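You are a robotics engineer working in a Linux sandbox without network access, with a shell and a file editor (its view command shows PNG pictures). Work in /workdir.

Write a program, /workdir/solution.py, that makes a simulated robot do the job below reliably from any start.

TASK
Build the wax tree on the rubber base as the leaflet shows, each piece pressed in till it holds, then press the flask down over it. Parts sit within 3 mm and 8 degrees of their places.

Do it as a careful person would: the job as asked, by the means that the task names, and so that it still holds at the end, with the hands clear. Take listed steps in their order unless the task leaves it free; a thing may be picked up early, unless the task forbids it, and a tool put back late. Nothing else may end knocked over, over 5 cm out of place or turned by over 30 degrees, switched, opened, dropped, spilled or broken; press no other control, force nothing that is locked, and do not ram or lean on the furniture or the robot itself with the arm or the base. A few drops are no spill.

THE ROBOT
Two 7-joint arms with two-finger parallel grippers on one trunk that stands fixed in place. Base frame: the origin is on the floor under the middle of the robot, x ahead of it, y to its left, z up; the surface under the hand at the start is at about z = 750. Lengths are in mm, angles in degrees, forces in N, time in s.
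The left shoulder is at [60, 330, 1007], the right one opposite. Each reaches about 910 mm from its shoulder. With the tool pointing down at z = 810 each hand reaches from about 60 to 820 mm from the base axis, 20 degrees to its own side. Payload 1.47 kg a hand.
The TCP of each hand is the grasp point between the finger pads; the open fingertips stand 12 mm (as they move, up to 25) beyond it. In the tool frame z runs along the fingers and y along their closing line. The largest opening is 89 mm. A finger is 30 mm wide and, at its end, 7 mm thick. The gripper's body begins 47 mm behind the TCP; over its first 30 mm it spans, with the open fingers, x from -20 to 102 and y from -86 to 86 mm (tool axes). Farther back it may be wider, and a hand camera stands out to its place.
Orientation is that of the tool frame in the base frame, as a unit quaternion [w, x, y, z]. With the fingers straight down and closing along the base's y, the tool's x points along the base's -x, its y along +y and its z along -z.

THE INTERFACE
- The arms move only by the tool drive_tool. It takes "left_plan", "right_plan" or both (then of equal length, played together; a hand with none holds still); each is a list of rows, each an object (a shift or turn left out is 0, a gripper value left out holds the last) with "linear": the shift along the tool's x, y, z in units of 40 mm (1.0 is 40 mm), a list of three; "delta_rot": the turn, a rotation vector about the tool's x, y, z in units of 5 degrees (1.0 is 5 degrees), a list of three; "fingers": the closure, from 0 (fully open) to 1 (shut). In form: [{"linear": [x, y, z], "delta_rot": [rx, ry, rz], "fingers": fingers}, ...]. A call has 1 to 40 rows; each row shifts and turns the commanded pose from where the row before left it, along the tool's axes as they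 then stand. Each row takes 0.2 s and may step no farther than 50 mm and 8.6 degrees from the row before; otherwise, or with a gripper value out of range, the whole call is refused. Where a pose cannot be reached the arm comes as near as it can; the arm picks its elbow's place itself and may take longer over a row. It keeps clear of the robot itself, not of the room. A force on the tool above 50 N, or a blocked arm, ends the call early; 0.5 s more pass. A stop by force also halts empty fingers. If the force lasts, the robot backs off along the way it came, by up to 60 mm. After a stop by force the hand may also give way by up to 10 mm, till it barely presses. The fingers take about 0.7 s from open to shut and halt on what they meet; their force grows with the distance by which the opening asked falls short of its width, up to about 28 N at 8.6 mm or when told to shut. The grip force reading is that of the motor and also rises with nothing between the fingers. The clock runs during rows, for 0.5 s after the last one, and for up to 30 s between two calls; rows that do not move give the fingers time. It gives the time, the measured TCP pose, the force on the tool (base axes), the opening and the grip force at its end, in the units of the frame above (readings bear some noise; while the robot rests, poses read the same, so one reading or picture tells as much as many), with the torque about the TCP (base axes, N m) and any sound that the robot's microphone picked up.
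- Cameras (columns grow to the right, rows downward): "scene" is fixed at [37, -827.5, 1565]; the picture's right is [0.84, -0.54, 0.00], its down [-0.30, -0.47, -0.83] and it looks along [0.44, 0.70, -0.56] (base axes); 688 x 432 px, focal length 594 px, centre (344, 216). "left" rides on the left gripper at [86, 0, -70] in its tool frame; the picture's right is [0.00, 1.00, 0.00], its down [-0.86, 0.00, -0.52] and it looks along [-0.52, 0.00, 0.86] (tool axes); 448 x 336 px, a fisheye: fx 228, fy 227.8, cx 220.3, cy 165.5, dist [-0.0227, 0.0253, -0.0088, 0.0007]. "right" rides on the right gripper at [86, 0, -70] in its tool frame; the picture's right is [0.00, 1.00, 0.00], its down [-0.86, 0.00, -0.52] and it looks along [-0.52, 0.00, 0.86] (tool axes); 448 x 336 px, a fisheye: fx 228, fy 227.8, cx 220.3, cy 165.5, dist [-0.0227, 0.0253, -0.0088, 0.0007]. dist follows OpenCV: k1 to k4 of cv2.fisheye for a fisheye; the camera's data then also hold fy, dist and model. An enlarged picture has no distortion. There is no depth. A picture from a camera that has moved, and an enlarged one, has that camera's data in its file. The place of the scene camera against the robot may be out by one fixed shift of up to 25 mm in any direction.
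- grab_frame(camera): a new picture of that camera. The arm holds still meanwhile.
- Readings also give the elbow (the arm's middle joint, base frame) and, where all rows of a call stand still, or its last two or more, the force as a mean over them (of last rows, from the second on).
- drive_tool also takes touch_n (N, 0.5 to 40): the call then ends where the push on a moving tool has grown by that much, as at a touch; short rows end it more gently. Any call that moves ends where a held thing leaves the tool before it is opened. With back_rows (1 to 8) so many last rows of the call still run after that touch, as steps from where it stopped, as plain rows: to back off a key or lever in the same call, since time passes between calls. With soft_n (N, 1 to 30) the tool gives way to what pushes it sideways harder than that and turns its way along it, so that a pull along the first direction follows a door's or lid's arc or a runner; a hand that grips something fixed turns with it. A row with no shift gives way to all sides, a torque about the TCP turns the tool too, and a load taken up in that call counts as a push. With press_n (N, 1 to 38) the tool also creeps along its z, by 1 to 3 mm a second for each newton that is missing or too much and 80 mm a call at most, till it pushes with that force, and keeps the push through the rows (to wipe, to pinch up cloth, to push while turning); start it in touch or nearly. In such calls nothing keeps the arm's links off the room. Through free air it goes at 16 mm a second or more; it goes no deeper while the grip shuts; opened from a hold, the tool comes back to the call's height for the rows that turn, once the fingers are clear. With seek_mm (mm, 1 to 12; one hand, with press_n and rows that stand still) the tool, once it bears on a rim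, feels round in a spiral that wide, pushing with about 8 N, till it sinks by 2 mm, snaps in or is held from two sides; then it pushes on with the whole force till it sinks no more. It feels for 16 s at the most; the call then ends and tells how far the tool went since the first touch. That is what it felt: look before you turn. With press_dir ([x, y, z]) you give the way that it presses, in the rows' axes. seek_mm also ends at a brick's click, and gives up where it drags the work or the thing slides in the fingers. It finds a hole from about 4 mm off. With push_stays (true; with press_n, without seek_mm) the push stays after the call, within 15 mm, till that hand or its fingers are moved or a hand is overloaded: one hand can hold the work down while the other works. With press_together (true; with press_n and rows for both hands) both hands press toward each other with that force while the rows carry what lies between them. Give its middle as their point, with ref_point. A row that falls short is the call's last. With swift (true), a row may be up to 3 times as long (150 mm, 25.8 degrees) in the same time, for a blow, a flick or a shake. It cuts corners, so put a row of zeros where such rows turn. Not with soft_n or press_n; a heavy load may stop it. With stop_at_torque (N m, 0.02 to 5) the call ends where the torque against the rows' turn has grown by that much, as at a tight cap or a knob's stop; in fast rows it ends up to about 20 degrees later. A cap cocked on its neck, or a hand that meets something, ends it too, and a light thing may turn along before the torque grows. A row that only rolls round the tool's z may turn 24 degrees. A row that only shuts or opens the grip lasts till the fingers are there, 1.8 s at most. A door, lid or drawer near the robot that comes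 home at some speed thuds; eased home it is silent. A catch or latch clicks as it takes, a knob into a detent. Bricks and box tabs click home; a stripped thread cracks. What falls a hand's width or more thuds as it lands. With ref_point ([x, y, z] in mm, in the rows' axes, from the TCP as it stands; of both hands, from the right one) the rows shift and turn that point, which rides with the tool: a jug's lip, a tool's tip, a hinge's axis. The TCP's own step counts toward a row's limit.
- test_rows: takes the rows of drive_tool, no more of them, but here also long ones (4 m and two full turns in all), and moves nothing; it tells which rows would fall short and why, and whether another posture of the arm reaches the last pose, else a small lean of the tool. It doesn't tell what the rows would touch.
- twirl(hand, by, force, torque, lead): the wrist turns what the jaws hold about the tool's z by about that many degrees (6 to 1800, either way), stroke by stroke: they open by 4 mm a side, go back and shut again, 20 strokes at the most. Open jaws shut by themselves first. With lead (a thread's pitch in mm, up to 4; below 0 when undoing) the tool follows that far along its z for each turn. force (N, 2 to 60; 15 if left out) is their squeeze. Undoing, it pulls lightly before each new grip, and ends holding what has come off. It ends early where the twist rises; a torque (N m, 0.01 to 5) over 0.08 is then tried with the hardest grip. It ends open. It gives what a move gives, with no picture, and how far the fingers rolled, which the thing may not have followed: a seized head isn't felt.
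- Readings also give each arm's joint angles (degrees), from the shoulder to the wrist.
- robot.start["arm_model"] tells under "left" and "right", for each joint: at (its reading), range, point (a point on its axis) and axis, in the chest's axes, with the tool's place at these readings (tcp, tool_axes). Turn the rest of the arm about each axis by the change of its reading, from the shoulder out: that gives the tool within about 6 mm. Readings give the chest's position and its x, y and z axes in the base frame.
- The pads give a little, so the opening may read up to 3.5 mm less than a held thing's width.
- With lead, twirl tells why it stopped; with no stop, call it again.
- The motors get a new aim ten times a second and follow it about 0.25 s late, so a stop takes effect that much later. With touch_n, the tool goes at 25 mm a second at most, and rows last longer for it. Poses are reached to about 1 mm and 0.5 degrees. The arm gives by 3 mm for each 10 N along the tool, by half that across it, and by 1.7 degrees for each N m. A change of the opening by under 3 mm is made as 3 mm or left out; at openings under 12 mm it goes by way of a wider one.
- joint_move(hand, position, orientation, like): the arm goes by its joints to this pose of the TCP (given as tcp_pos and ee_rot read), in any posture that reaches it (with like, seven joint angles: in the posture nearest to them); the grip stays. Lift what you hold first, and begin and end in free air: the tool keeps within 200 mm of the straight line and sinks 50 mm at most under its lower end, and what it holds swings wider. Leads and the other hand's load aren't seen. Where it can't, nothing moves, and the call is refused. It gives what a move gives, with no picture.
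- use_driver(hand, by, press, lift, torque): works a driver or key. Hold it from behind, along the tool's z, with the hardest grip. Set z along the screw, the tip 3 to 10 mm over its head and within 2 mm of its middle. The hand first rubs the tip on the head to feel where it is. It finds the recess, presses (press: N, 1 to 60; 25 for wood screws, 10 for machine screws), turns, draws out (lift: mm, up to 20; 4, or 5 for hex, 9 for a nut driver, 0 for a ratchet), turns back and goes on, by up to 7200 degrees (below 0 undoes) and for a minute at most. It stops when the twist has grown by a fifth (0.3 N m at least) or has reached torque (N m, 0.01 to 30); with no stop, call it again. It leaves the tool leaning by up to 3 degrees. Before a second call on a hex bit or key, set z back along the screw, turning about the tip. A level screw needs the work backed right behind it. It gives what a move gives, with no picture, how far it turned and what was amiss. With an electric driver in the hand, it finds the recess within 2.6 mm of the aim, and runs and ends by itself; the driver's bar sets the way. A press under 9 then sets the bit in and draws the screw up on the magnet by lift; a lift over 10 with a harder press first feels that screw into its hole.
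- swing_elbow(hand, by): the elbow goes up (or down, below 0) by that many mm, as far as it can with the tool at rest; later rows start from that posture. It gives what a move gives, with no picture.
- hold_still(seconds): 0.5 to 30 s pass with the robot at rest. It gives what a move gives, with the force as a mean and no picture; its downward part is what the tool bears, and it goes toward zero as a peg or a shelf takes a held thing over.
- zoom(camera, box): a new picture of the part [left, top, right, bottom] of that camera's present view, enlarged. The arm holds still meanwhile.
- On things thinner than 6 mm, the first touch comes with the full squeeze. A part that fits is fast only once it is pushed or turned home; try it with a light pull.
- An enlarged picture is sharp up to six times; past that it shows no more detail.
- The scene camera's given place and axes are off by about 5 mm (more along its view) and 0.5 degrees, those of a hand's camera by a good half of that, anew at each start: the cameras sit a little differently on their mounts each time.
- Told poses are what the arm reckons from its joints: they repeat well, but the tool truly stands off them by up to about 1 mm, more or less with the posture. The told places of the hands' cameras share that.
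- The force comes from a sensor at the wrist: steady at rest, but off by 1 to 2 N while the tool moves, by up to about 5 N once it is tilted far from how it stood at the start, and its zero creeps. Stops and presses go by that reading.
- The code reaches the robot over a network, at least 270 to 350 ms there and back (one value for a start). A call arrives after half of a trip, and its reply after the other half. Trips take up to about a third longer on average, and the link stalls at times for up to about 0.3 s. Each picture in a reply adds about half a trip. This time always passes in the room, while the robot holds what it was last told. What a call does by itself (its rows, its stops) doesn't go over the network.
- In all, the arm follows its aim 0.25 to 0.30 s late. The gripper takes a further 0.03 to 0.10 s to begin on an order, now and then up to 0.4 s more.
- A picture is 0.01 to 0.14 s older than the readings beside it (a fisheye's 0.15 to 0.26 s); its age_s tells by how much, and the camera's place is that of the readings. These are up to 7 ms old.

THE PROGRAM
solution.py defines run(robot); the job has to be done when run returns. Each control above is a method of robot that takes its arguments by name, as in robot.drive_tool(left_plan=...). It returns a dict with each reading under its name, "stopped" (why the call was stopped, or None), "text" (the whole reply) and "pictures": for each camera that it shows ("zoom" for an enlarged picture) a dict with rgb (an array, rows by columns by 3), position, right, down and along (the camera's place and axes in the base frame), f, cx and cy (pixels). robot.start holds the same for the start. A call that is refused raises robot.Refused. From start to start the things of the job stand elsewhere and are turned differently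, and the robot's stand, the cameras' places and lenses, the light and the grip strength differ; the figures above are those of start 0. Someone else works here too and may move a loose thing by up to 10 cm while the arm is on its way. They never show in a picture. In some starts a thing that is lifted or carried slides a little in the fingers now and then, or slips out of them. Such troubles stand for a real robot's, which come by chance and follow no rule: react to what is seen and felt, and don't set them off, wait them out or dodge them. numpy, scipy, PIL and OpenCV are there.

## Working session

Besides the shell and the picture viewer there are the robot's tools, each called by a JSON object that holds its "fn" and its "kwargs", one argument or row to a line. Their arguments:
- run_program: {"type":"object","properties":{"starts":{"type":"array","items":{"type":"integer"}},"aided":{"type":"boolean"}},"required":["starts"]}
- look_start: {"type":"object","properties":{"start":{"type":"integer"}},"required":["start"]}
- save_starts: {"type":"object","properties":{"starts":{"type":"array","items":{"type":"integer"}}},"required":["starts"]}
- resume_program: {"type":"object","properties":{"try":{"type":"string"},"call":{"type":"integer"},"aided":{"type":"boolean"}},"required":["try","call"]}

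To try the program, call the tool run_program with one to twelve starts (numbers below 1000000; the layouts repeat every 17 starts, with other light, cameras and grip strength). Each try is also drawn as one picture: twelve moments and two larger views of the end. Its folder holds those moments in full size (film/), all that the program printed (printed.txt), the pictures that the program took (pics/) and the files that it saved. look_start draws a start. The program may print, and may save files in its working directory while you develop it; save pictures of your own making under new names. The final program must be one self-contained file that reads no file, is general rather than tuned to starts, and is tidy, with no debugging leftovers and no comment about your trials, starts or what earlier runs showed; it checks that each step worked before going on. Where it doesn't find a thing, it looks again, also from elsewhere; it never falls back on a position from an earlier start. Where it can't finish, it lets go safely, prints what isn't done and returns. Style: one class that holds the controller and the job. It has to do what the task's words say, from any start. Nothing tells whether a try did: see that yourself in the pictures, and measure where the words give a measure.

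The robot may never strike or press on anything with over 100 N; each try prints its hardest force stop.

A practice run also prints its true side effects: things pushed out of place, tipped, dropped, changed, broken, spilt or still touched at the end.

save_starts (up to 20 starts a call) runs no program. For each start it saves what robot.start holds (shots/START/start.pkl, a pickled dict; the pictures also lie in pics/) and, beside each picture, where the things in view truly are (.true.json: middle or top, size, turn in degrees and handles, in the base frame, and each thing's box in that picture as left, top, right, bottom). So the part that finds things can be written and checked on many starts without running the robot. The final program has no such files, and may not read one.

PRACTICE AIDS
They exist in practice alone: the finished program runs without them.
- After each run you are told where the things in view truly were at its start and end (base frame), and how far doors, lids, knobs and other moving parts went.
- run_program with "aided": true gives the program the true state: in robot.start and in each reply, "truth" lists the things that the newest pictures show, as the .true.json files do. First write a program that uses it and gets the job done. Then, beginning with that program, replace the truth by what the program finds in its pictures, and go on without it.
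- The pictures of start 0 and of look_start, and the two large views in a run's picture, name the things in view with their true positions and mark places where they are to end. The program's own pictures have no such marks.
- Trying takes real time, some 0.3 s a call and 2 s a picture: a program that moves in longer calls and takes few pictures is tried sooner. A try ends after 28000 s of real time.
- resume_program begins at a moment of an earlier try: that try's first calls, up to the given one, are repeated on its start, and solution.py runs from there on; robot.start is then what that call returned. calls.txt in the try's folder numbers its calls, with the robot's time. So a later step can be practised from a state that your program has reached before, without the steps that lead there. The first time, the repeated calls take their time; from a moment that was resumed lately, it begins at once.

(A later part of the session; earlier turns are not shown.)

```bash
cd /workdir && cat src/e4_handle.py
```

```text
    # ------------------------------------------------------------ watching the work

    def held_body(self, hand, doubt, slip=np.eye(4)):
        """The hand's load, after a slip between the pads, as a body that may have slid or swung by so much more."""
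        load = hand.load
        play = np.array(PLAY['faces' if load.by_faces else 'wall' if load.kind == 'flask' else 'round'])
        return body([(sunk(load.shape, load.sunk), shift(-load.spot) @ load.sure_grip)], hand.pose @ shift(load.spot) @ slip,
                    doubt * play, hand.pose[:3, :3])

    def holds(self, hand):
        return hand.load is not None and hand.opening > hand.load.width / 2

    def foot(self, hand):
        """Where the load's lower end is, as seen from the base."""
        return (inverse(self.tree.pose) @ hand.pose @ hand.load.grip)[:3, 3]

    def note_grip(self, hand, held, views):
        """Notes the load's fitted pose, after a wider search if it fits badly; tells whether the load was found.

        One view tells distance poorly, so later fits start from what two views or a clear slide have shown.
        To the hand's own camera a ring that is held by its faces shows too little of itself, the flask's lower
        edge blends with the base's rim close by, and a ring that has swung by a quarter turn looks nearly as before.
        """
        load, slips = hand.load, []
        unclear = np.linalg.norm(self.foot(hand)) < 100 if load.kind == 'flask' else load.by_faces and len(views) == 1
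        if unclear or not self.holds(hand):
            return self.holds(hand)
        if held.match < 0.5 and len(views) > 1:
            slips += [shift((x, 0, z)) for x in (-7, 0, 7) for z in (-16, -8, 0, 8)]
        if held.match < 0.93 and load.kind in RINGS and not (load.by_faces or load.sunk):
            slips += [turn(Y, swing) for swing in (-90, 90, 180)]
        least = max(held.support, 0) + held.count * (0.15 if load.by_faces else 0.08)
        for guess in (self.held_body(hand, np.array([4, 1.5, 4, 1.5, 4, 1.5]), slip) for slip in slips):
            fit([guess, body(self.tree.parts, self.tree.pose, 0)], views, narrowing(8))
            if guess.support > least:
                held, least = guess, guess.support
        if held.support <= 0 or held.match < 0.3:
            return False
        load.grip = inverse(hand.pose) @ held.pose @ held.parts[0][1]
        if len(views) > 1 or np.abs(difference(load.sure_grip, load.grip) / [2, 2, 2, 3, 3, 3]).max() > 1:
            load.sure_grip = load.grip
        return True

    def examine(self, hand):
        """Finds how the load sits between the fingers, as far as that shows; tells whether it is still there."""
        load = hand.load
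        if self.holds(hand) and not load.by_faces:
            view = self.look(hand, apply(hand.pose @ load.grip, load.shape.middle), 3 * load.shape.middle[2] + 10)
            held = self.held_body(hand, 1)
            fit([held], [view], narrowing(4))
            self.note_grip(hand, held, [view])
        return self.holds(hand)

    def fit_tree(self, views, doubt, others=()):
        """Fits the tree, which may have slid by so much, along with other bodies; tells whether it is there."""
        tree = self.tree
        before = tree.pose
        tree.pose, tree.doubt = upright(before, [*before[:2, 3], TABLE]), np.array([doubt, doubt, 0.3, 0.1, 0.1, doubt])
        seated = [thing for thing in self.things if thing.seat]
        for thing in seated:
            thing.doubt = np.array([doubt, doubt, 0.5, 3, 3, 8])
        fit([tree, *seated, *others], views, narrowing(3 * doubt))
        for thing in seated:
            thing.pose = upright(thing.pose, apply(tree.pose @ self.seat(thing.seat), LOOSE * Z))
        return tree.match > TREE_MATCH

    def sight_up(self, hand, size, doubt):
        """Fits the load and the tree in this hand's picture and the watching hand's; tells whether both are there."""
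        spot, watcher = (hand.pose @ hand.load.grip)[:3, 3], self.other(hand)
        views = [self.look(hand, spot, size)]
        if watcher.station == 'watching':
            views.append(self.look(watcher, spot, size))
            views[1].doubt = 3
            fit([body(self.tree.parts, self.tree.pose, 0)], views[1:], narrowing(8))
        held = self.held_body(hand, 1.5)
        there = self.fit_tree(views, doubt, [held])
        views[-1].doubt = 0
        return there and self.note_grip(hand, held, views)

    def tree_stays(self, hand):
        """Whether the tree is still in its place, as far as the loaded hand's camera can tell."""
        view = self.look(hand, apply(self.tree.pose, 50 * Z), 200)
        showing = outlines(view, [(shape, self.tree.pose @ pose) for shape, pose in self.tree.parts])
        return sum(len(points) for points, _ in showing) < 150 or self.fit_tree([view], 4, [self.held_body(hand, 0)])

    def search_tree(self, hands):
        """Looks from above for the tree, which may have been moved and turned; tells whether it was found."""
        before = self.tree.pose
        for hand, offset in itertools.product(hands, SURVEY_OFFSETS):
            spot = before[:3, 3] + np.multiply(offset, [1, 1, 0])
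            self.park(self.other(hand))
            if not self.overlook(hand, spot):
                continue
            view = self.look(hand, spot, 420)
            screen_off(view, self.leaflet_screens())
            found = upright(before, find_base(view).pose[:3, 3])
            guesses = [body(self.tree.parts, found @ turn(Z, yaw), (3, 3, 0.3, 0.1, 0.1, 6)) for yaw in range(-180, 180, 12)]
            for guess in guesses:
                fit([guess], [view], (5, 3, 2))
            best = max(guesses, key=lambda guess: guess.match - 3e-4 * abs(difference(before, guess.pose)[5]))
            if best.match > 0.5:
                for thing in self.things:
                    thing.pose = best.pose @ inverse(before) @ thing.pose if thing.seat else thing.pose
                self.tree.pose = best.pose
                return self.fit_tree([self.look(hand, apply(best.pose, 50 * Z), 200)], 2)
        return False

    def sight_thing(self, hand, thing, doubt):
        """Fits a thing afresh in a close picture; tells whether it still is about where it was."""
        before, view = thing.pose, self.look(hand, middle(thing), 3 * thing.shape.middle[2] + 20 + 40 * bool(thing.seat))
        if thing.seat and thing.kind != 'flask':
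            return self.fit_tree([view], max(doubt, 1.7)) and thing.match > 0.4
        on_table = thing.kind == 'flask' and not thing.seat
        thing.doubt = doubt * np.array([1.5, 1.5, 0.4, 0.1, 0.1, 1.5] if on_table else [1, 1, 2, 3, 3, 3])
        fit([thing], [view], narrowing(4 * doubt))
        if not thing.seat:
            self.settle(thing, view)
        return thing.match > 0.5 and np.abs(difference(before, thing.pose)).max() < 15

    # ------------------------------------------------------------ handling

    def pick(self, thing, plan):
        """Shuts the fingers on a thing as planned; tells whether they hold it.

        A thing may lean in its seat, so after a snag there the fingers come wider apart.
        """
        hand, grasp = plan.hand, plan.grasp
        self.park(self.other(hand))
        if not self.cruise(hand, grasp.tool @ shift(-45 * Z), plan.taking):
            return False
        self.set_opening(hand, grasp.opening + 4.5 * bool(thing.seat and self.snags_at(middle(thing)) % 2))
        if not self.come_down(hand, grasp.tool @ shift(-45 * Z)):
            return False
        for back, doubt in ((15, 2), (2 * grasp.rests, 0.7)):
            if not self.sight_thing(hand, thing, doubt):
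                return False
            grasp = min(plan.choose(thing), key=lambda other: np.abs(difference(grasp.tool, other.tool)).sum())
            touched = not self.glide(hand, grasp.tool @ shift(-back * Z), step=4, touch_n=TOUCH)
            if apply(inverse(grasp.tool), hand.pose[:3, 3])[2] < -back - (2 if touched else 5):
                self.glide(hand, hand.pose @ shift(-30 * Z), step=8)
                return False
        if grasp.rests:
            self.lower(hand, 6, step=0.5)
        spot = apply(inverse(hand.pose), grasp.spot) * [1, 0, 1]
        grip = shift(spot - apply(inverse(grasp.tool), grasp.spot)) @ inverse(grasp.tool) @ thing.pose
        self.set_opening(hand, 0)
        hand.load = Record(kind=thing.kind, shape=thing.shape, width=grasp.width, by_faces=thing.kind in RINGS and grasp.width < 15,
                           spot=spot, grip=grip, first_grip=grip, sure_grip=grip, source=thing.pose, sunk=0)
        self.things = [other for other in self.things if other is not thing]
        return self.holds(hand)

    def lift(self, hand):
        """Lifts the load clear and sees how it sits; tells whether it came along."""
        load = hand.load
        load.sunk, foot = 0, self.foot(hand)
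        rise = max(25, TREE_HEIGHT - foot[2]) if load.kind == 'flask' and np.hypot(*foot[:2]) < FLASK_RADIUS else 25
        return self.holds(hand) and self.glide(hand, shift(rise * Z) @ hand.pose, step=5) and self.examine(hand)

    def twist(self, hand, goal):
        """Turns a load that stands in its seat to the goal's yaw; tells whether there was room for that."""
        now = hand.pose @ hand.load.grip
        axis, yaw = shift(now[:3, 3]), wrapped(heading(goal[:3, 0]) - heading(now[:3, 0]))
        tools = np.array([axis @ turn(Z, part) @ inverse(axis) @ hand.pose for part in np.linspace(0, yaw, int(abs(yaw) / 6.5) + 2)[1:]])
        joints, reached = solve_arm(hand.arm, tools, [hand.joints] * len(tools))
        return (reached.all() and ease(hand.arm, joints, self.wall).min() > 0
                and self.room(tools, hand.opening, self.obstacles()).min() > 0 and self.glide(hand, *tools))

    def insert(self, hand, number, goal, joints, tree_seen):
        """Brings the load into a seat, as far as the goal or as it goes without force; tells whether it is in."""
        load, place = hand.load, inverse(self.tree.pose) @ goal
        depth = self.seat(number)[2, 3] + DEPTHS[load.kind] - place[2, 3]

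        def over(height):
            return shift((depth + height) * Z) @ self.tree.pose @ place @ inverse(load.grip)

        def fits():
            return (np.linalg.norm(difference(hand.pose, over(0))[3:]) < 12
                    and self.room(over(-6)[None], release_opening(load.width), self.obstacles())[0] > -3)

        size, heights = (170, [155, 100, 45, 6]) if load.kind == 'flask' else (80, [20, 6])
        heights += [HOVER] * 4
        if not (self.cruise(hand, over(heights[0]), joints) and (tree_seen or self.tree_stays(hand))
                and self.come_down(hand, over(heights[0]))):
            return False
        if load.kind != 'flask':
            self.watch(hand, over(HOVER))
        for above, below in zip(heights, heights[1:]):
            if not (self.sight_up(hand, size + 2 * min(above, 35), 2 if above > 6 else 1) and fits()):
                return False
            miss = difference(hand.pose @ load.grip, over(above) @ load.grip)
            if not self.glide(hand, over(above), over(below), step=5, touch_n=TOUCH):
                return False
            if above == HOVER and np.abs(miss[:2]).max() < 0.5 and abs(miss[2]) < 1.5:
                break
        self.lower(hand, HOVER + depth, force=SEATING)
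        load.sunk = (over(0) - hand.pose)[2, 3] * ('tier' not in load.kind)
        return self.snapped or self.sight_up(hand, size + 10, 1.7) and self.sits(hand, number)

    def sits(self, hand, number):
        """Whether the load's lower end is in the seat of that number; the more off its middle it seems, the deeper it has to be."""
        offset = self.foot(hand) - self.seat(number)[:3, 3]
        aside = max(np.hypot(*offset[:2]), 1.5)
        return aside < 3 and -3 < offset[2] < DEPTHS[hand.load.kind] - aside

    def press(self, hand, number):
        """Pushes a part down till it snaps into the seat of that number, unless it gives way.

        A part snaps only when it is in line with its seat; a cup bends outward under the push, so a ring is leaned along with it.
        """
        kind, place, first = BUILD_ORDER[number], self.seat(number), hand.pose
        on_arm, foot = np.hypot(*place[:2, 3]) > 1, self.tree.pose @ place @ turn(Z, heading(place[:3, 3]))
        rows = rows_through([first, foot @ turn(Y, BEND * on_arm) @ inverse(foot) @ first], 1) + [{}] * 8
        for force in PRESSES[kind] * np.array([1, HARDER]):
            if (self.snapped or hand.pose[2, 3] < first[2, 3] - DEPTHS[kind] - 3
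                    or self.drive(hand, rows, press_n=float(force), press_dir=(-hand.pose[2, :3]).tolist())['stopped']):
                break

    def press_flask(self, hand, flask):
        """Presses the flask home with the fingers' ridges on its rim; their tips, inside its mouth, keep them from sliding off."""
        mouth = np.r_[apply(flask.pose, FLASK_LENGTH * Z)[:2], TABLE + self.seat(-1)[2, 3] + LOOSE + FLASK_LENGTH]
        outward, on_rim = shift(mouth) @ turn(Z, heading(mouth - hand.arm.points[0])), shift((RIDGE - fingertip(SPREAD)) * Z)
        choices = np.array(list(itertools.product((0, 6, 12, 18, 24), range(0, 360, 15))))
        tools = np.array([outward @ turn(Y, -lean) @ turn(Z, yaw) @ turn(X, 180) @ on_rim for lean, yaw in choices])
        joints, comfort = self.working_postures(hand, tools)
        room = self.room(shift(25 * Z) @ tools, SPREAD, self.obstacles(without=flask))
        best = np.argmax(np.minimum(comfort, room) - 0.1 * np.abs(wrapped(choices, 180)).sum(axis=1))
        above = shift(40 * Z) @ tools[best]
        if comfort[best] < 0 or not self.travel(hand, above, joints[best]):
            return
        self.set_opening(hand, DIPPING)
        if self.glide(hand, shift(2.5 * Z) @ tools[best], step=3, touch_n=TOUCH):
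            self.set_opening(hand, SPREAD)
            self.press(hand, -1)
            self.glide(hand, shift(2.5 * Z) @ tools[best], step=3)
            self.set_opening(hand, DIPPING)
        any(self.glide(hand, above, step=8) for _ in range(2))

    def release(self, hand):
        """Opens the fingers a little and draws them back."""
        self.set_opening(hand, release_opening(hand.load.width))
        hand.load = None
        self.glide(hand, hand.pose @ shift(-30 * Z), step=8)

    def drag(self, thing, plan):
        """Sweeps the fingers along the table, through or against a thing; tells whether they went the whole way."""
        hand = plan.hand
        self.park(self.other(hand))
        if not self.cruise(hand, plan.tool, plan.taking):
            return False
        self.set_opening(hand, LEAST_OPENING)
        if not self.come_down(hand, shift(25 * Z) @ plan.tool):
            return False
        self.lower(hand, 25 + plan.sinking, step=1)
        dragged = hand.pose[2, 3] < plan.tool[2, 3] + 1.5 and self.glide(hand, shift(plan.way) @ hand.pose, step=5, touch_n=BUMP)
        self.glide(hand, shift(30 * Z) @ hand.pose, step=5)
        thing.pose = shift((hand.pose - plan.tool)[:3, 3] * [1, 1, 0] * (not stands(thing))) @ thing.pose
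        return dragged

    def tip_out(self):
        """Lifts the base with the tree, tips out what has fallen into it, and puts it back."""
        plan = self.search_tree(self.hands) and self.plan_tipping()
        if not plan:
            return
        hand, (rim, *way) = plan.hand, plan.way
        over = shift(15 * Z) @ rim
        self.park(self.other(hand))
        if not self.cruise(hand, over @ shift(-60 * Z), plan.taking):
            return
        self.set_opening(hand, RIM_OPENING)
        if self.come_down(hand, over @ shift(-60 * Z)) and self.glide(hand, over, shift(2 * Z) @ rim, rim, step=3, touch_n=TOUCH):
            self.set_opening(hand, 0)
            if hand.opening > EMPTY and self.glide(hand, over, step=3):
                passed = list(itertools.takewhile(lambda pose: self.glide(hand, pose, step=15), way))
                self.glide(hand, *passed[::-1], over, step=15, touch_n=BUMP)
                self.lower(hand, 20)
            self.set_opening(hand, RIM_OPENING)
        self.glide(hand, shift(15 * Z) @ hand.pose, shift(15 * Z) @ hand.pose @ shift(-60 * Z), step=5)
        self.search_tree(self.hands)

    def set_down(self, hand, goal, joints):
        """Puts the load on the table; tells whether it got there."""
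        load = hand.load

        def over(height):
            tool = goal @ inverse(load.grip)
            return shift((TABLE + height - self.extremes(hand, tool)[:, 2].min()) * Z) @ tool

        if not self.travel(hand, over(25), joints):
            return False
        if self.examine(hand) and np.linalg.norm(difference(hand.pose, over(25))[3:]) < 20:
            self.glide(hand, over(25), over(8), step=5, touch_n=TOUCH)
        self.lower(hand, 35)
        self.things.append(thing_at(load.kind, hand.pose @ load.grip, 1))
        self.release(hand)
        return True

    def recover(self, hand):
        """Frees the hand after a move that failed; what it still holds, after a slow lift if the hold is poor, is put on the table."""
        load = hand.load
        if load and not self.holds(hand):
            self.glide(hand, shift(20 * Z) @ hand.pose, step=2)
        if load and hand.opening > EMPTY:
            self.park(self.other(hand))
            goals = self.free_places(thing_at(load.kind, load.source, 1))
            for grip in (load.grip, load.first_grip):
                way = self.placing(hand, load.kind, inverse(grip)[None], load.width, goals, self.obstacles())
                if way and self.set_down(hand, way.goal @ inverse(grip) @ load.grip, way.putting):
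                    return
            if self.set_down(hand, load.source @ inverse(load.first_grip) @ load.grip, None):
                return
            any(self.lower(hand, 75, step=2) for _ in range(6))
        if load:
            self.things.append(thing_at(load.kind, laid(load.kind, hand.pose[:3, 3], 0, 90), 1))
            self.release(hand)
```

```bash
cd /workdir && cat src/e1_control.py src/e2_map.py
```

```text
# ---------------------------------------------------------------- the controller and the job

BUILD_ORDER = ['base', 'stem', 'red tier', *['band'] * 5, 'yellow tier', *['signet'] * 5, 'dome', 'flask']
CUPS = [apply(turn(Z, yaw), CUP_CIRCLE * X) + (CUP_HEIGHT - PEG_DEPTH) * Z for yaw in (0, 72, -72, 144, -144)]
# For each part the earlier one that bears it, and its place on that.
SEATS = [None, (0, 7.5 * Z), (0, 37.5 * Z), *((2, cup) for cup in CUPS), (2, 46.4 * Z), *((8, cup) for cup in CUPS),
         (8, (46.2 - PEG_DEPTH) * Z), (0, 8 * Z)]
# How far each kind of part goes into its seat.
DEPTHS = {'stem': 16.5, 'red tier': 10, 'yellow tier': 10, 'flask': 13, **dict.fromkeys(RINGS, PEG_DEPTH)}
# How far above its seat a part stands before it is pressed in.
LOOSE = 1.2
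# How far above a seat's mouth a part is lined up with it.
HOVER = 2.5
# A finger's corner sinks to the table in a thin ring, but only so much below its aim where it would jam.
HOOKING = {'band': 0.5, 'stem': 2}
# How freely a load shifts and turns between the pads, along the tool's axes, by what they have hold of.
PLAY = {'faces': (1, 0.1, 1, 2, 3, 0.3), 'wall': (1, 0.3, 1, 0.7, 2, 1), 'round': (1, 0.3, 1, 3, 3, 3)}
# The openings at which the fingertips dip into the flask's mouth, and at which they fill it.
DIPPING = 50.0
SPREAD = 65.0
RIM_OPENING = 17.0
TREE_HEIGHT = 165.0
CRUISE_HEIGHT = TABLE + 215
LOOK_HEIGHT = TABLE + 320
SURVEY_HEIGHT = TABLE + 330
PARKING = {'left': (330, 370), 'right': (240, -560)}
# Camera places (x, y) and elevations from which the whole table shows.
SURVEY = {'right': [(620, -180, 87), (450, -180, 105)],
          'left': [(620, 90, 87), (450, 90, 105), (450, 360, 105), (620, 360, 87)]}
SURVEY_OFFSETS = [(0, 0, 0), (45, -70, -30), (-40, 70, -30)]
# Where on the table both hands work with ease.
WORK_SPOT = (500, 100)
DOWNWARD = np.array([turn(Z, yaw) @ turn(X, 180) for yaw in range(0, 360, 45)])
# How often a part is tried, and how often it may not be found, before the job is given up.
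ATTEMPTS = 24
MISSES = 11
TOUCH = 3.0
SEATING = 5.0
BUMP = 10.0
# The force that takes each kind of part home, and by how much the last push is harder.
PRESSES = {'red tier': 24, 'yellow tier': 24, 'flask': 22, **dict.fromkeys(['stem', *RINGS], 15)}
HARDER = 1.35
# Under a push a cup bends outward by so many degrees.
BEND = 2.0
FINGER_MATCH = 0.66
TREE_MATCH = 0.4
LEAST_EASE = 2.0
LEAST_ROOM = 0.4
LEAST_SCORE = {'black': 0.3, 'red': 0.25, 'yellow': 0.22, 'green': 0.25, 'blue': 0.1, 'pink': 0.25, 'grey': 0.35}


class WaxTreeBuilder:
    """Drives both arms, keeps track of what lies on the table, and does the job."""

    def __init__(self, robot):
        self.robot = robot
        self.hands = [Record(name=name, side=side, arm=read_arm(robot.start, name), lens=robot.start['pictures'][name], mount=np.eye(4),
                             bias=np.zeros(3), balance=np.ones(3), mount_match=0.0, load=None, station=None)
                      for name, side in (('left', 1), ('right', -1))]
        self.wall = 480.0
        self.front = 620.0
        self.leaflet = None
        self.wood = np.zeros(MAP.shape[:2])
        self.things = []
        self.tree = None
        self.snags = []
        self.snapped = False
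        self.random = np.random.default_rng(0)
        self.read(robot.start)

    # ------------------------------------------------------------ moving

    def other(self, hand):
        return self.hands[hand is self.hands[0]]

    def read(self, reply):
        for hand in self.hands:
            if f'{hand.name}_tcp_pos' in reply:
                rotation = Rotation.from_quat(np.roll(reply[f'{hand.name}_ee_rot'], -1)).as_matrix()
                hand.pose = frame(rotation, reply[f'{hand.name}_tcp_pos'])
                hand.joints = np.array(reply[f'{hand.name}_joint angles'])
                hand.opening = reply[f'{hand.name}_opening']
        self.snapped |= 'snap' in str(reply.get('heard'))
        return reply

    def drive(self, hand, rows, **options):
        return self.read(self.robot.drive_tool(**{f'{hand.name}_plan': rows}, **options))

    def glide(self, hand, *targets, step=35.0, **options):
        """Moves the tool along straight lines; tells whether it went all the way."""
        rows = rows_through([hand.pose, *targets], step) + [{'linear': [0, 0, 0]}]
        return not any(self.drive(hand, rows[first:first + 40], **options)['stopped'] for first in range(0, len(rows), 40))

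    def set_opening(self, hand, opening):
        self.drive(hand, [{'fingers': float(np.clip(1 - opening / FULL_OPENING, 0, 1))}])

    def extremes(self, hand, pose):
        """The outermost points of the hand and its load at a tool pose."""
        points = hand_corners(pose[None], hand.opening)[0]
        return np.vstack([points, apply(pose @ hand.load.grip, hand.load.shape.points)]) if hand.load else points

    def gate(self, hand, pose):
        """A pose in free air over the given one, drawn in from the leaflet, the wall and the end of the reach."""
        outward = (pose[:3, 3] - 250 * pose[:3, 2] - hand.arm.points[0]) * [1, 1, 0]
        spot = pose[:3, 3] - unit(outward) * max(np.linalg.norm(outward) - 560, 0)
        spread = self.extremes(hand, pose) - pose[:3, 3]
        spot[2] = max(spot[2], CRUISE_HEIGHT - spread[:, 2].min())
        return frame(pose[:3, :3], np.minimum(spot, [self.front, self.wall - max(spread[:, 1].max() + 55, 140), np.inf]))

    def swing(self, hand, target, joints, splits=3):
        """Goes by the joints to a pose in free air; by halves where the way would dip, stray or is refused."""
        like = solve_arm(hand.arm, target[None], [joints])[0][0]
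        path = np.linspace(hand.joints, like, 11)
        links, _, tools = arm_chain(hand.arm, path)
        points, elbow = np.vstack([self.extremes(hand, tool) for tool in tools]), links[:, 3, 1]
        off_wall = elbow.max() < max(self.wall - ELBOW_ROOM, elbow[0], elbow[-1]) + 5
        clear = off_wall and points[:, 2].min() > CRUISE_HEIGHT - 30 and np.all(points[:, :2] < [self.front + 110, self.wall - 20])
        if clear or not splits:
            quaternion = np.roll(Rotation.from_matrix(target[:3, :3]).as_quat(), 1)
            try:
                return not self.read(self.robot.joint_move(hand=hand.name, position=target[:3, 3].tolist(),
                                                           orientation=quaternion.tolist(), like=like.tolist()))['stopped']
            except self.robot.Refused:
                if not splits:
                    return False
        halfway = self.gate(hand, tools[5])
        posture = path[5] if off_wall else postures(hand.arm, halfway[None], self.wall)[0][0]
        return self.swing(hand, halfway, posture, splits - 1) and self.swing(hand, target, like, splits - 1)

    def cruise(self, hand, target, joints=None):
        """Goes up and across to the gate of a pose, in the posture that leads down to those joint angles."""
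        if joints is None:
            joints = postures(hand.arm, target[None], self.wall)[0][0]
        leave, hand.station = self.gate(hand, hand.pose), None
        risen = np.abs(difference(hand.pose, leave)).max() < 5 or self.glide(hand, between(hand.pose, leave), leave)
        return risen and self.swing(hand, self.gate(hand, target), joints)

    def come_down(self, hand, target):
        """Goes from its gate to a pose, with care where things may be in the way."""
        if self.extremes(hand, target)[:, 2].min() > TABLE + FLASK_LENGTH + 20:
            return self.glide(hand, between(target, hand.pose), target)
        return self.glide(hand, between(target, hand.pose)) and self.glide(hand, target, touch_n=BUMP)

    def travel(self, hand, target, joints=None):
        return self.cruise(hand, target, joints) and self.come_down(hand, target)

    def lower(self, hand, distance, step=0.7, force=TOUCH):
        """Lowers the hand gently by that far at the most; tells whether it touched something."""
        count = int(np.clip(np.ceil(distance / step), 1, 38))
        rows = [{'linear': (-hand.pose[2, :3] * distance / count / 40).tolist()}] * count
        return bool(self.drive(hand, rows, touch_n=force)['stopped'])

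    def raise_elbow(self, hand):
        """Takes an elbow that sticks out sideways away from the wall, with the tool at rest."""
        with contextlib.suppress(self.robot.Refused):
            self.read(self.robot.swing_elbow(hand=hand.name, by=150))

    def park(self, hand):
        """Takes a hand out of the way, after one that watches it."""
        if self.other(hand).station == 'watching':
            self.park(self.other(hand))
        place = shift((*PARKING[hand.name], CRUISE_HEIGHT + 60)) @ turn(X, 180)
        if hand.station != 'parked' and any(self.travel(hand, place) for _ in range(2)):
            hand.station = 'parked'

    # ------------------------------------------------------------ looking

    def look(self, hand, spot, size):
        """An enlarged picture, so many mm wide, round a spot."""
        lens = hand.lens
        local = apply(inverse(hand.pose @ CAMERA), spot)
        outward = np.radians(angle_between(local, Z)) * local[:2] / (np.linalg.norm(local[:2]) + 1e-9)
        half = np.clip(lens['f'] * np.arctan(size / 2 / np.linalg.norm(local)), 28, 160)
        middle = np.clip([lens['cx'], lens['cy']] + lens['f'] * outward, half, lens['rgb'].shape[1::-1] - half)
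        box = np.int32(np.r_[middle - half, middle + half]).tolist()
        picture = self.robot.zoom(camera=hand.name, box=box)['pictures']['zoom']
        axes = Rotation.from_matrix(np.c_[picture['right'], picture['down'], picture['along']]).as_matrix()
        # A picture's data tell the hand's pose more finely than the readings do, but with a bias against them.
        told = frame(axes, picture['position']) @ inverse(CAMERA)
        hand.bias += 0.4 * ((told - hand.pose)[:3, 3] - hand.bias)
        hand.pose = shift(-hand.bias) @ told
        view = make_view(picture, hand.pose @ CAMERA @ hand.mount, hand.balance)
        view.tool = hand.pose
        screen_off(view, hand_screens(view.tool, hand.opening, 6) + hand_screens(self.other(hand).pose, self.other(hand).opening))
        if hand.load and hand.load.by_faces:
            pad = (-40, hand.opening / 2 - 0.7, 0), (40, hand.opening / 2 + 1, 40)
            view.screens += [(view.tool @ turn(Z, yaw), *pad) for yaw in (0, 180)]
        return view

    def balance_colours(self, hand):
        """Makes the table grey to the hand's camera."""
        view = self.look(hand, apply(hand.pose @ CAMERA, 300 * Z), 600)
        spots = at_height(view, pixel_grid(view), TABLE)
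        red, blue = np.median(view.hue[(np.abs(spots[..., 0] - 580) < 90) & view.free], axis=0)
        hand.balance = hand.balance / 3 / np.array([red, 1 - red - blue, blue])

    def calibrate(self, hand):
        """Finds the camera's place on the hand from the fingertips; as dark things may lie behind them, the best fit so far counts."""
        self.set_opening(hand, 20)
        view = self.look(hand, apply(hand.pose, 12 * Z), 70)
        fingers, told = body([(finger_shape(hand.opening), np.eye(4))], view.tool, 0), view.tool @ CAMERA
        for down, along in itertools.product((0, -3, 3), (0, -5, 5)):
            view.screens, view.doubt, view.pose = [], 3.5, told @ shift((0, down, along))
            fit([fingers], [view], (4, 3, 2, 1.2, 0.7, 0.5))
            if fingers.match > hand.mount_match:
                hand.mount, hand.mount_match = inverse(told) @ view.pose, fingers.match

    def leaflet_screens(self):
        return [] if self.leaflet is None else [(self.leaflet @ turn(Y, LEAFLET_LEAN), *LEAFLET_BOX)]

    def fixed_screens(self):
        """The leaflet and the tree: what shows there is no loose part."""
        standing = [(shape, self.tree.pose @ pose) for shape, pose in self.tree.parts[1:]] if self.tree else []
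        standing += [(thing.shape, thing.pose) for thing in self.things if thing.seat]
        return self.leaflet_screens() + [(pose, shape.points.min(axis=0) - 4, shape.points.max(axis=0) + 4) for shape, pose in standing]

    def sightings(self, view, flask):
        """The loose things that a view shows on the table."""
        screen_off(view, self.fixed_screens())
        wanted = self.wanted()
        colours = {SHAPES[kind].colour for kind in wanted if kind in RESTING}
        seen = [recognise(view, colour, patch) for colour in sorted(colours) for patch in patches(view, colour)]
        seen += [find_flask(view)] if flask else []
        seen += [find_base(view)] if 'base' in wanted else []
        return [thing for thing in seen
                if thing.kind in wanted and thing.score > LEAST_SCORE[thing.shape.colour] and not self.in_base(thing)]

    def in_base(self, thing):
        return self.tree and thing.kind != 'flask' and np.linalg.norm((middle(thing) - self.tree.pose[:3, 3])[:2]) < FLASK_RADIUS

    def wanted(self):
        """The kinds of the parts that are still loose."""
        return BUILD_ORDER[len(self.tree.parts) if self.tree else 0:]

    def sweep(self, offset):
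        """Pictures of the whole table."""
        views = []
        for hand in self.hands[::-1]:
            self.park(self.other(hand))
            for x, y, elevation in SURVEY[hand.name]:
                eye = np.minimum(np.add((x, y, SURVEY_HEIGHT), offset), [np.inf, self.wall - 120, np.inf])
                self.travel(hand, gaze_pose(eye, 0, elevation))
                if not hand.mount_match:
                    self.balance_colours(hand)
                if hand.mount_match < FINGER_MATCH:
                    self.calibrate(hand)
                self.set_opening(hand, FULL_OPENING)
                views.append(self.look(hand, apply(hand.pose @ CAMERA, 300 * Z), 600))
        return views

    def survey(self):
        """Makes the map anew, and looks again from elsewhere while a part is missing from it."""
        views, seen, known = [], [], self.things
        for offset in SURVEY_OFFSETS:
            latest = self.sweep(offset + self.random.uniform(-20, 20, 3) * bool(known))
            views += latest
            self.leaflet = find_leaflet(views)
            if self.leaflet is not None:
                self.front = apply(self.leaflet, [(0, -LEAFLET_WIDTH / 2, 0), (0, LEAFLET_WIDTH / 2, 0)])[:, 0].min() - 50
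            seen += [thing for view in latest for thing in self.sightings(view, flask=True)]
            self.wall = find_wall(views)
            wood, shown = np.sum([wood_in(view) for view in views], axis=0)
            self.wood = wood / np.maximum(shown, 1)
            self.things = [thing for thing in known if thing.seat]
            for thing in sorted(seen, key=lambda thing: 0.2 * self.snags_at(middle(thing)) - thing.score) + known:
                alike = [other for other in self.things if other.shape.colour == thing.shape.colour]
                if (sum(other.kind == thing.kind for other in alike) < self.wanted().count(thing.kind)
                        and all(np.linalg.norm((middle(other) - middle(thing))[:2]) > 22 for other in alike)):
                    self.things.append(thing)
            if len(self.things) == len(self.wanted()):
                return

    def refresh(self, view, flask):
        """Renews the part of the map that a view shows."""
        def shown(thing, margin):
            pixels = project(view, apply(thing.pose, thing.shape.skin[::10]))[0]
            return in_picture(view, pixels, margin).all() and sample(np.float32(view.free), pixels).mean() > 0.7

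        def outdated(thing):
            if thing.kind == 'flask' or thing.seat:
                return flask and not thing.seat
            return shown(thing, 25) or any(other.shape.colour == thing.shape.colour
                                           and np.linalg.norm(middle(other) - middle(thing)) < 20 for other in seen)

        seen = [thing for thing in self.sightings(view, flask) if shown(thing, 0)]
        self.things = seen + [thing for thing in self.things if not outdated(thing)]
        wood, cells = wood_in(view)
        self.wood[cells] = wood[cells]
        for thing in seen:
            self.settle(thing, view)

    def on_board(self, thing):
        cell = np.clip(np.round((middle(thing) - MAP[0, 0])[:2] / MAP_CELL), 0, np.array(MAP.shape[:2]) - 1)
        return board_cells(self.wood)[tuple(np.int32(cell))]

    def settle(self, thing, view):
        """Slides a thing along the line of sight, if that is steep, till it rests on the table or a board, where it nearly does."""
        rests = TABLE + (5 if thing.kind == 'band' and thing.pose[2, 2] > 0.7 else BOARD_HEIGHT) * self.on_board(thing)
        if 'tier' in thing.kind:
            rests = TABLE + BOARD_HEIGHT * (lowest(thing) > TABLE + BOARD_HEIGHT / 2)
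            if abs(rests - lowest(thing)) > 5 or 5 < angle_between(thing.pose[:3, 2], Z) < 45:
                return
        ray = middle(thing) - view.pose[:3, 3]
        ray = ray if angle_between(ray, -Z) < 65 else Z
        thing.pose = shift(ray * (rests - lowest(thing)) / ray[2]) @ thing.pose

    def best_lookout(self, hand, tools, merit):
        """Of these poses for looking, the best that is in reach and clear of everything, with its joint angles."""
        other = self.other(hand)
        joints, comfort = postures(hand.arm, tools, self.wall)
        (own, radii), (others, _) = arm_balls(hand.arm, joints), arm_balls(other.arm, other.joints[None])
        apart = (np.linalg.norm(own[:, :, None] - others, axis=3) - radii[:, None] - radii).min(axis=(1, 2))
        merit = merit + np.minimum(comfort, 15) + 0.1 * np.minimum(apart, 70) - 0.02 * np.abs(joints - hand.joints).max(axis=1)
        merit[(comfort < 0) | (apart < 20) | (self.room(tools, FULL_OPENING, self.obstacles(), 30) < 25)] = -np.inf
        return (tools[merit.argmax()], joints[merit.argmax()]) if np.isfinite(merit.max()) else None

    def go_and_look(self, hand, tools, merit):
        lookout = self.best_lookout(hand, tools, merit)
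        if not (lookout and self.travel(hand, *lookout)):
            return False
        if not hand.load and hand.opening < FULL_OPENING - 5:
            self.set_opening(hand, FULL_OPENING)
        return True

    def overlook(self, hand, spot, aside=0):
        """Takes the hand's camera to a place over a spot, at least so far aside; tells whether it could."""
        eyes = [(np.array([*spot[:2], LOOK_HEIGHT]) - apply(turn(Z, azimuth), away * X), azimuth)
                for away in (0, 60, 130, 200) if away >= aside for azimuth in range(0, 360, 30)]
        tools = np.array([gaze_pose(eye, azimuth, 90 - angle_between(spot - eye, -Z)) for eye, azimuth in eyes])
        merit = self.random.uniform(0, 8 * self.snags_at(spot), len(eyes)) - 0.05 * np.linalg.norm([eye - spot for eye, _ in eyes], axis=1)
        return self.go_and_look(hand, tools, merit)

    def watch(self, hand, tool):
        """Takes the other hand's camera to where it will see the lower end of this hand's load, with the tool there."""
        spot, things = apply(tool @ hand.load.grip, 4 * Z), cKDTree(self.obstacles())
        own_sight, tools, merit = unit(spot - (tool @ CAMERA)[:3, 3]), [], []
        for azimuth, elevation in itertools.product(range(0, 360, 15), (22, 32, 42)):
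            way = (turn(Z, azimuth) @ turn(Y, elevation))[:3, 0]
            ray = spot - np.arange(4, 200, 3)[:, None] * way
            gap = min(things.query(ray)[0].min(), clearance(tool[None], hand.opening, ray)[0], 6)
            across = np.linalg.norm(np.cross(way, own_sight))
            if gap < 2.5 or across < 0.5:
                continue
            for distance, (aside, steeper) in itertools.product((240, 310, 390), ((0, 0), (0, 15), (-28, 8), (28, 8))):
                tools.append(gaze_pose(spot - distance * way, azimuth + aside + 180, 180 - elevation - steeper))
                merit.append(2 * gap + 10 * across + 15 * abs(way @ tool[:3, 1]) - 0.04 * distance - 0.2 * elevation - 0.1 * abs(aside))
        if tools and self.go_and_look(self.other(hand), np.array(tools), np.array(merit)):
            self.other(hand).station = 'watching'

    def obstacles(self, without=None):
        """Points all over what stands on the table."""
        clouds = [apply(thing.pose, thing.shape.skin) for thing in self.things if thing is not without]
        boards = board_cells(self.wood)
        rims = boards & ~(cv2.erode(np.uint8(boards), np.ones((3, 3))) > 0)
        clouds += [MAP[boards]] + [MAP[rims] - depth * Z for depth in (4, 8, 12)]
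        if self.tree:
            clouds += [apply(self.tree.pose @ pose, shape.skin) for shape, pose in self.tree.parts]
        return np.vstack(clouds)

    def room(self, tools, opening, points, most=6.0):
        """For each tool pose the least distance from the hand to the points, the table, the leaflet and the wall."""
        corners = hand_corners(tools, opening, first=3)
        least = np.minimum(corners[..., 2] - TABLE - 3, self.wall - 15 - corners[..., 1]).min(axis=1)
        if self.leaflet is not None:
            face = apply(inverse(self.leaflet @ turn(Y, LEAFLET_LEAN)), hand_corners(tools, opening))
            margins = np.where(np.arange(face.shape[1]) < face.shape[1] - corners.shape[1], 2, 10)
            least = np.minimum(least, np.maximum(-margins - face[..., 0], np.abs(face[..., 1]) - LEAFLET_WIDTH / 2 - 60).min(axis=1))
        near = np.linalg.norm(points - tools[:, :3, 3].mean(axis=0), axis=1) < 330 + np.ptp(tools[:, :3, 3], axis=0).max()
        free = least > 0
        least[free] = np.minimum(least[free], clearance(tools[free], opening, points[near], most))
        return least
```

```bash
cd /workdir && cat src/c_vision2.py && cat dev/flask.py
```

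```text
# ---------------------------------------------------------------- finding things

# How each kind of thing can lie: its tilt, the height of what it rests on, and its roll.
RESTING = {'stem': [(90, 0, 0)],
           'signet': [(85, 0, 0), (68, 0, 90), (140, 0, 90)],
           'dome': [(82, 0, 0), (68, 0, 90), (140, 0, 90)],
           'band': [(0, 5, 0), (88, 0, 0), (68, 0, 90)],
           'red tier': [(0, 0, 0), (0, BOARD_HEIGHT, 0), (-110, 0, 0)],
           'yellow tier': [(0, 0, 0), (0, BOARD_HEIGHT, 0), (-114, 0, 0)]}


def pixel_grid(view, spacing=1):
    rows, columns = np.mgrid[:view.size[0]:spacing, :view.size[1]:spacing]
    return np.dstack([columns, rows]) + (spacing - 1) / 2


def screen_off(view, screens):
    """Adds screens to a view, and notes which of its pixels are still free of them."""
    view.screens = view.screens + screens
    spots = at_height(view, pixel_grid(view, 4), TABLE + 10)
    hidden = screened(view, spots.reshape(-1, 3)).reshape(spots.shape[:2])
    view.free = cv2.resize(np.uint8(hidden), view.size[::-1], interpolation=cv2.INTER_NEAREST) == 0


def middle(thing):
    return apply(thing.pose, thing.shape.middle)


def laid(kind, spot, yaw, tilt, support=0, roll=0):
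    """The pose of a thing that rests with its middle over a spot."""
    pose = turn(Z, yaw) @ turn(Y, tilt) @ turn(Z, roll)
    shape = SHAPES[kind]
    return shift([*(spot - apply(pose, shape.middle))[:2], TABLE + support - apply(pose, shape.points)[:, 2].min()]) @ pose


def thing_at(kind, pose, doubt):
    showing = sunk(SHAPES[kind], PEG_DEPTH) if kind == 'band' and pose[2, 2] > 0.7 else SHAPES[kind]
    return Record(kind=kind, shape=SHAPES[kind], score=0.0, seat=None, **vars(body([(showing, np.eye(4))], pose, doubt)))


def patches(view, colour):
    """The patches of a colour that have the size of a part, as masks."""
    scale = project(view, at_height(view, np.array(view.size[::-1]) / 2, TABLE))[1] / view.f
    share = likeness(view, colour) * view.free
    coloured = share > {'blue': 0.15, 'yellow': 0.2}.get(colour, 0.4)
    gap = 12 if colour == 'yellow' else 4
    count, labels = cv2.connectedComponents(cv2.dilate(np.uint8(coloured), np.ones((int(gap / scale) + 1,) * 2)))
    masks = (coloured & (labels == label) for label in range(1, count))
    return [mask for mask in masks if 25 < mask.sum() * scale ** 2 < 3000 and share[mask].max() > 0.6
            and mask[2:-2, 2:-2].sum() == mask.sum()]


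def recognise(view, colour, patch):
    """The thing of that colour whose silhouette best explains a patch of the picture, with its score."""
    def centre(mask):
        moments = cv2.moments(np.uint8(mask), True)
        return np.array([moments['m10'], moments['m01']]) / max(moments['m00'], 1)

    def overlap(mask):
        return np.count_nonzero(mask & patch) / np.count_nonzero((mask & view.free) | patch)

    seen, things = centre(patch), []
    for kind, way in ((kind, way) for kind in RESTING if SHAPES[kind].colour == colour for way in RESTING[kind]):
        shape, guesses = SHAPES[kind], []
        height = apply(laid(kind, np.zeros(3), 0, *way), shape.middle)[2]
        spot = at_height(view, seen, height)
        for yaw in np.arange(0, 360 if way[0] else shape.period, 15):
            pose = laid(kind, spot, yaw, *way)
            mask, slide = paint(view, [(shape, pose)])[0] > 0, 0
            for _ in range(3):
                step = np.int32(np.round(seen - centre(mask & view.free)))
                mask, slide = np.roll(mask, step, axis=(1, 0)), slide + step
            guesses.append((overlap(mask), shift(at_height(view, seen + slide, height) - spot) @ pose))
        lean = 15 if 'tier' in kind or way[0] > 120 else 4
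        for share, pose in sorted(guesses, key=lambda guess: -guess[0])[:3]:
            thing = thing_at(kind, pose, (5, 5, lean / 3, lean, lean, 15))
            if share > 0.2:
                fit([thing], [view], (5, 4, 3, 2, 1.2))
                thing.score = overlap(paint(view, [(shape, thing.pose)])[0] > 0) * (0.5 + 0.5 * thing.match)
            things.append(thing)
    return max(things, key=lambda thing: thing.score)


def edge_field(view):
    """For each pixel how much darker it is than its surroundings, and its edge's strength along a doubled angle."""
    tone = np.dstack([np.log(view.light + 20), 4 * view.hue])
    across, down = (cv2.Sobel(tone, cv2.CV_32F, *order, scale=1 / 8) for order in ((1, 0), (0, 1)))
    strength = (across ** 2 + down ** 2).sum(axis=2) + 0.02 ** 2
    dark = np.clip(cv2.GaussianBlur(tone[..., 0], (0, 0), view.f / 40) - tone[..., 0], -0.1, 0.3) / 0.2
    field = np.dstack([dark, (across ** 2 - down ** 2).sum(axis=2) / strength, 2 * (across * down).sum(axis=2) / strength])
    return np.float32(field * view.free[..., None])


def flask_scores(view, field, poses):
    """How well each pose of the flask fits: by the edges along its rims and sides, and by its rows of holes."""
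    eye = np.einsum('nij,ni->nj', poses[:, :3, :3], view.pose[:3, 3] - poses[:, :3, 3])
    bearing = np.arctan2(eye[:, 1], eye[:, 0])[:, None]
    spread = np.arccos(FLASK_RADIUS / np.maximum(np.hypot(eye[:, 0], eye[:, 1]), FLASK_RADIUS))[:, None]

    def pixels(angle, height, radius=FLASK_RADIUS):
        local = np.stack(np.broadcast_arrays(radius * np.cos(angle), radius * np.sin(angle), height), axis=-1)
        return project(view, local @ poses[:, :3, :3].transpose(0, 2, 1) + poses[:, None, :3, 3])[0]

    def values(places):
        return sample(field, places) * in_picture(view, places)[..., None]

    def edge(line, shown=1):
        way = np.diff(line, axis=1) @ np.array([1, 1j])
        along = values((line[:, 1:] + line[:, :-1]) / 2)[..., 1:] @ np.array([1, -1j]) * np.exp(2j * np.angle(way))
        return -np.mean(shown * along.real, axis=1)

    near = bearing + spread * np.linspace(-0.95, 0.95, 30)
    far = bearing + np.pi + (np.pi - spread) * np.linspace(-0.95, 0.95, 40)
    facing = sum(edge(pixels(bearing + side * spread, np.linspace(0, FLASK_LENGTH, 25))) for side in (1, -1))
    inside = 0
    for end, band, beyond in ((0, FLASK_BAND, -eye[:, 2:]), (FLASK_LENGTH, FLASK_LENGTH - FLASK_BAND, eye[:, 2:] - FLASK_LENGTH)):
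        facing += edge(pixels(near, end)) + 0.5 * edge(pixels(near, band))
        inside += edge(pixels(far, end), beyond > 0)
        crossing = FLASK_LENGTH * (eye[:, :2] @ [1, 1j])[:, None] + beyond * FLASK_BORE * np.exp(1j * far[:, 1:])
        through = (beyond > 0) & (np.abs(crossing) < FLASK_BORE * (FLASK_LENGTH + beyond))
        if through.any():
            inside += edge(pixels(far, FLASK_LENGTH - end, FLASK_BORE), through)
    round_about = bearing + 0.7 * spread * np.linspace(-1, 1, 30)
    dark = sum(values(pixels(round_about, FLASK_LENGTH / 2 + row * FLASK_HOLE_PITCH))[..., 0] for row in range(-2, 3))
    holes = np.abs(np.mean((dark - dark.mean(axis=1, keepdims=True)) * np.exp(1j * FLASK_HOLES * round_about), axis=1))
    outside = np.minimum(spread[:, 0], 1) ** 4
    return (outside * facing + inside) / (2 + 3 * outside), outside * holes / 2


def fit_flask(view, field, pose, doubt, about=None, by_holes=True):
    """Narrows a cloud of poses, spread by doubt about a frame or the flask's middle, down to the one that fits best."""
    doubt = np.add(doubt, 1e-4)
    random, mean, spread = np.random.default_rng(0), np.zeros(6), np.diag(doubt ** 2)
    centre = apply(pose, SHAPES['flask'].middle)
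    about = shift(centre) if about is None else about
    axes, pivot, scale = about[:3, :3], about[:3, 3], project(view, centre)[1] / view.f
    for count in (1200, 600, *[300] * 6):
        changes = random.multivariate_normal(mean, spread, count)
        spins = Rotation.from_rotvec(changes[:, 3:] @ axes.T, degrees=True).as_matrix()
        poses = np.tile(pose, (len(changes), 1, 1))
        poses[:, :3, :3], poses[:, :3, 3] = spins @ pose[:3, :3], pivot + changes[:, :3] @ axes.T + spins @ (pose[:3, 3] - pivot)
        blurred = cv2.GaussianBlur(field, (0, 0), np.clip(0.15 * np.sqrt(np.trace(spread)) / scale, 1, 6))
        edges, holes = flask_scores(view, blurred, poses)
        best = np.argsort(0.002 * np.sum((changes / doubt) ** 2, axis=1) - edges - by_holes * holes)[:18]
        spread, mean = np.cov(changes[best].T) + 0.1 * spread, changes[best].mean(axis=0)
    flask = thing_at('flask', poses[best[0]], doubt)
    flask.match, flask.score = edges[best[0]], edges[best[0]] * holes[best[0]] ** 0.25
    return flask


def find_flask(view):
    """The flask: lying where grey specks are thickest in the picture, or standing where it fits best."""
    field = edge_field(view)
    scale = (view.pose[2, 3] - TABLE - 70) / view.f
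    spots = at_height(view, pixel_grid(view), TABLE + FLASK_LENGTH / 2)
    over_table = np.all((spots > MAP[0, 0] + 100 * X) & (spots < MAP[-1, -1] + 100 * Z), axis=2)
    smooth = cv2.GaussianBlur(field[..., 0], (0, 0), 2.5 / scale)
    bends = [cv2.Sobel(smooth, cv2.CV_32F, *order) for order in ((2, 0), (0, 2), (1, 1))]
    specks = np.maximum(-(bends[0] + bends[1]) - np.hypot(bends[0] - bends[1], 2 * bends[2]), 0)
    specks = cv2.GaussianBlur(specks * cv2.erode(likeness(view, 'grey'), np.ones((5, 5))), (0, 0), 25 / scale) * over_table
    spot = spots.reshape(-1, 3)[specks.argmax()]
    spot = spot + 25 * unit(spot - view.pose[:3, 3])
    best = max((fit_flask(view, field, laid('flask', spot, yaw, 90), (10, 10, 0, 0, 0, 10)) for yaw in range(0, 180, 30)),
               key=lambda flask: flask.score)
    flasks = [fit_flask(view, field, best.pose @ shift(row * FLASK_HOLE_PITCH * Z), best.doubt / 3) for row in (-1, 0, 1)]
    standing = np.array([shift([x, y, TABLE]) for x, y, _ in [spot, *spots[::6, ::6][over_table[::6, ::6]]]])
    edges, holes = flask_scores(view, cv2.GaussianBlur(field, (0, 0), 2.5), standing)
    for _ in range(4):
        pose = standing[np.argmax(edges * holes ** 0.25)]
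        edges[np.linalg.norm((standing - pose)[:, :3, 3], axis=1) < 30] = 0
        flasks.append(fit_flask(view, field, pose, (6, 6, 0, 0, 0, 0)))
    return max(flasks, key=lambda flask: flask.score)


def brightness_steps(views, spots, way):
    """How much brighter the table plane looks just beyond each spot than just before it."""
    total, count = 0, 0
    for view in views:
        before, beyond = (project(view, spots + reach * way)[0] for reach in (-4, 5))
        shown = np.prod([in_picture(view, pixels) * sample(np.float32(view.free), pixels) for pixels in (before, beyond)], axis=0)
        total += shown * np.clip(np.log((sample(view.light, beyond) + 5) / (sample(view.light, before) + 5)), -0.3, 0.3)
        count += shown
    return total / np.maximum(count, 1)


def find_leaflet(views):
    """The pose of the middle of the leaflet's lower edge, x pointing into it; None where it doesn't show."""
    best, found = 0.08, None
    depths, sides = np.arange(520, 1000, 3.0), np.arange(-500, 800, 5.0)
    for yaw in range(-30, 31, 2):
        spots = apply(turn(Z, yaw), np.dstack(np.broadcast_arrays(depths[:, None], sides, TABLE)))
        steps = cv2.blur(np.float32(brightness_steps(views, spots, turn(Z, yaw)[:3, 0])), (int(LEAFLET_WIDTH / 5), 1),
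                         borderType=cv2.BORDER_CONSTANT)
        if steps.max() > best:
            best, found = steps.max(), shift(spots.reshape(-1, 3)[steps.argmax()]) @ turn(Z, yaw)
    return found


def find_wall(views):
    """The y of the table's left edge, where the wall stands, or of as much of the table as shows."""
    sides = np.arange(440, 640, 2.0)
    spots = np.dstack(np.broadcast_arrays(np.arange(500, 880, 5.0), sides[:, None], TABLE))
    steps = np.percentile(brightness_steps(views, spots, Y), 25, axis=1)
    return sides[steps.argmax()] - 4 if steps.max() > 0.08 else sides[-1]


MAP_CELL = 3.0
MAP = np.dstack(np.broadcast_arrays(np.arange(200, 950, MAP_CELL)[:, None], np.arange(-450, 680, MAP_CELL), TABLE + BOARD_HEIGHT))


def find_base(view):
    """The base, where a black disc of its size shows best on the table."""
    pixels = project(view, MAP)[0]
    shown = in_picture(view, pixels) * sample(np.float32(view.free), pixels)
    black = shown * sample(likeness(view, 'black'), pixels)
    radius = MAP_CELL * np.hypot(*np.mgrid[-24:25, -24:25])
    inside, around = (np.float32(zone / zone.sum()) for zone in (radius < 50, (radius > 58) & (radius < 72)))
    disc = cv2.filter2D(black, -1, inside) - cv2.filter2D(black + 0.7 * (1 - shown), -1, around)
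    base = thing_at('base', shift(MAP.reshape(-1, 3)[disc.argmax()] - BOARD_HEIGHT * Z), (5, 5, 0.3, 0.1, 0.1, 0))
    fit([base], [view], (8, 5, 3, 2, 1.2))
    base.score = disc.max() * base.match
    return base


def wood_in(view):
    """For each cell of the map how much a board shows there, and whether the cell is in view."""
    top, foot = project(view, MAP)[0], project(view, MAP - BOARD_HEIGHT * Z)[0]
    shown = in_picture(view, top) * in_picture(view, foot) * sample(np.float32(view.free), top) > 0.9
    return shown * np.minimum(sample(likeness(view, 'wood'), top), sample(likeness(view, 'wood'), foot)), shown


def board_cells(wood):
    """The cells of the map that the boards cover, filled in where things stand on them."""
    solid_wood = cv2.morphologyEx(np.uint8(wood > 0.35), cv2.MORPH_OPEN, np.ones((5, 5)))
    cells = np.zeros(wood.shape, np.uint8)
    for contour in cv2.findContours(solid_wood, cv2.RETR_EXTERNAL, cv2.CHAIN_APPROX_SIMPLE)[0]:
        if cv2.contourArea(contour) * MAP_CELL ** 2 > 1500:
            cv2.fillConvexPoly(cells, cv2.convexHull(contour), 1)
    return cells > 0



BUILD_ORDER[1], BUILD_ORDER[-1] = BUILD_ORDER[-1], BUILD_ORDER[1]; SEATS[1] = SEATS[-1]
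PRESSES['stem'] = 22
MOST_SNAGS = 3
def experiment(b):
    global SPREAD
    SPREAD = (62., 65., 68.)[int(b.robot.start['left_tcp_pos'][0] * 10) % 3]; say('SPREAD', SPREAD)
    b.raise_elbow(b.hands[0])
    b.add_part(); say('mounts', *['%.2f %s' % (h.mount_match, h.mount[:3, 3]) for h in b.hands]); say('flask', b.add_part())
    for h in b.hands: b.park(h)
```

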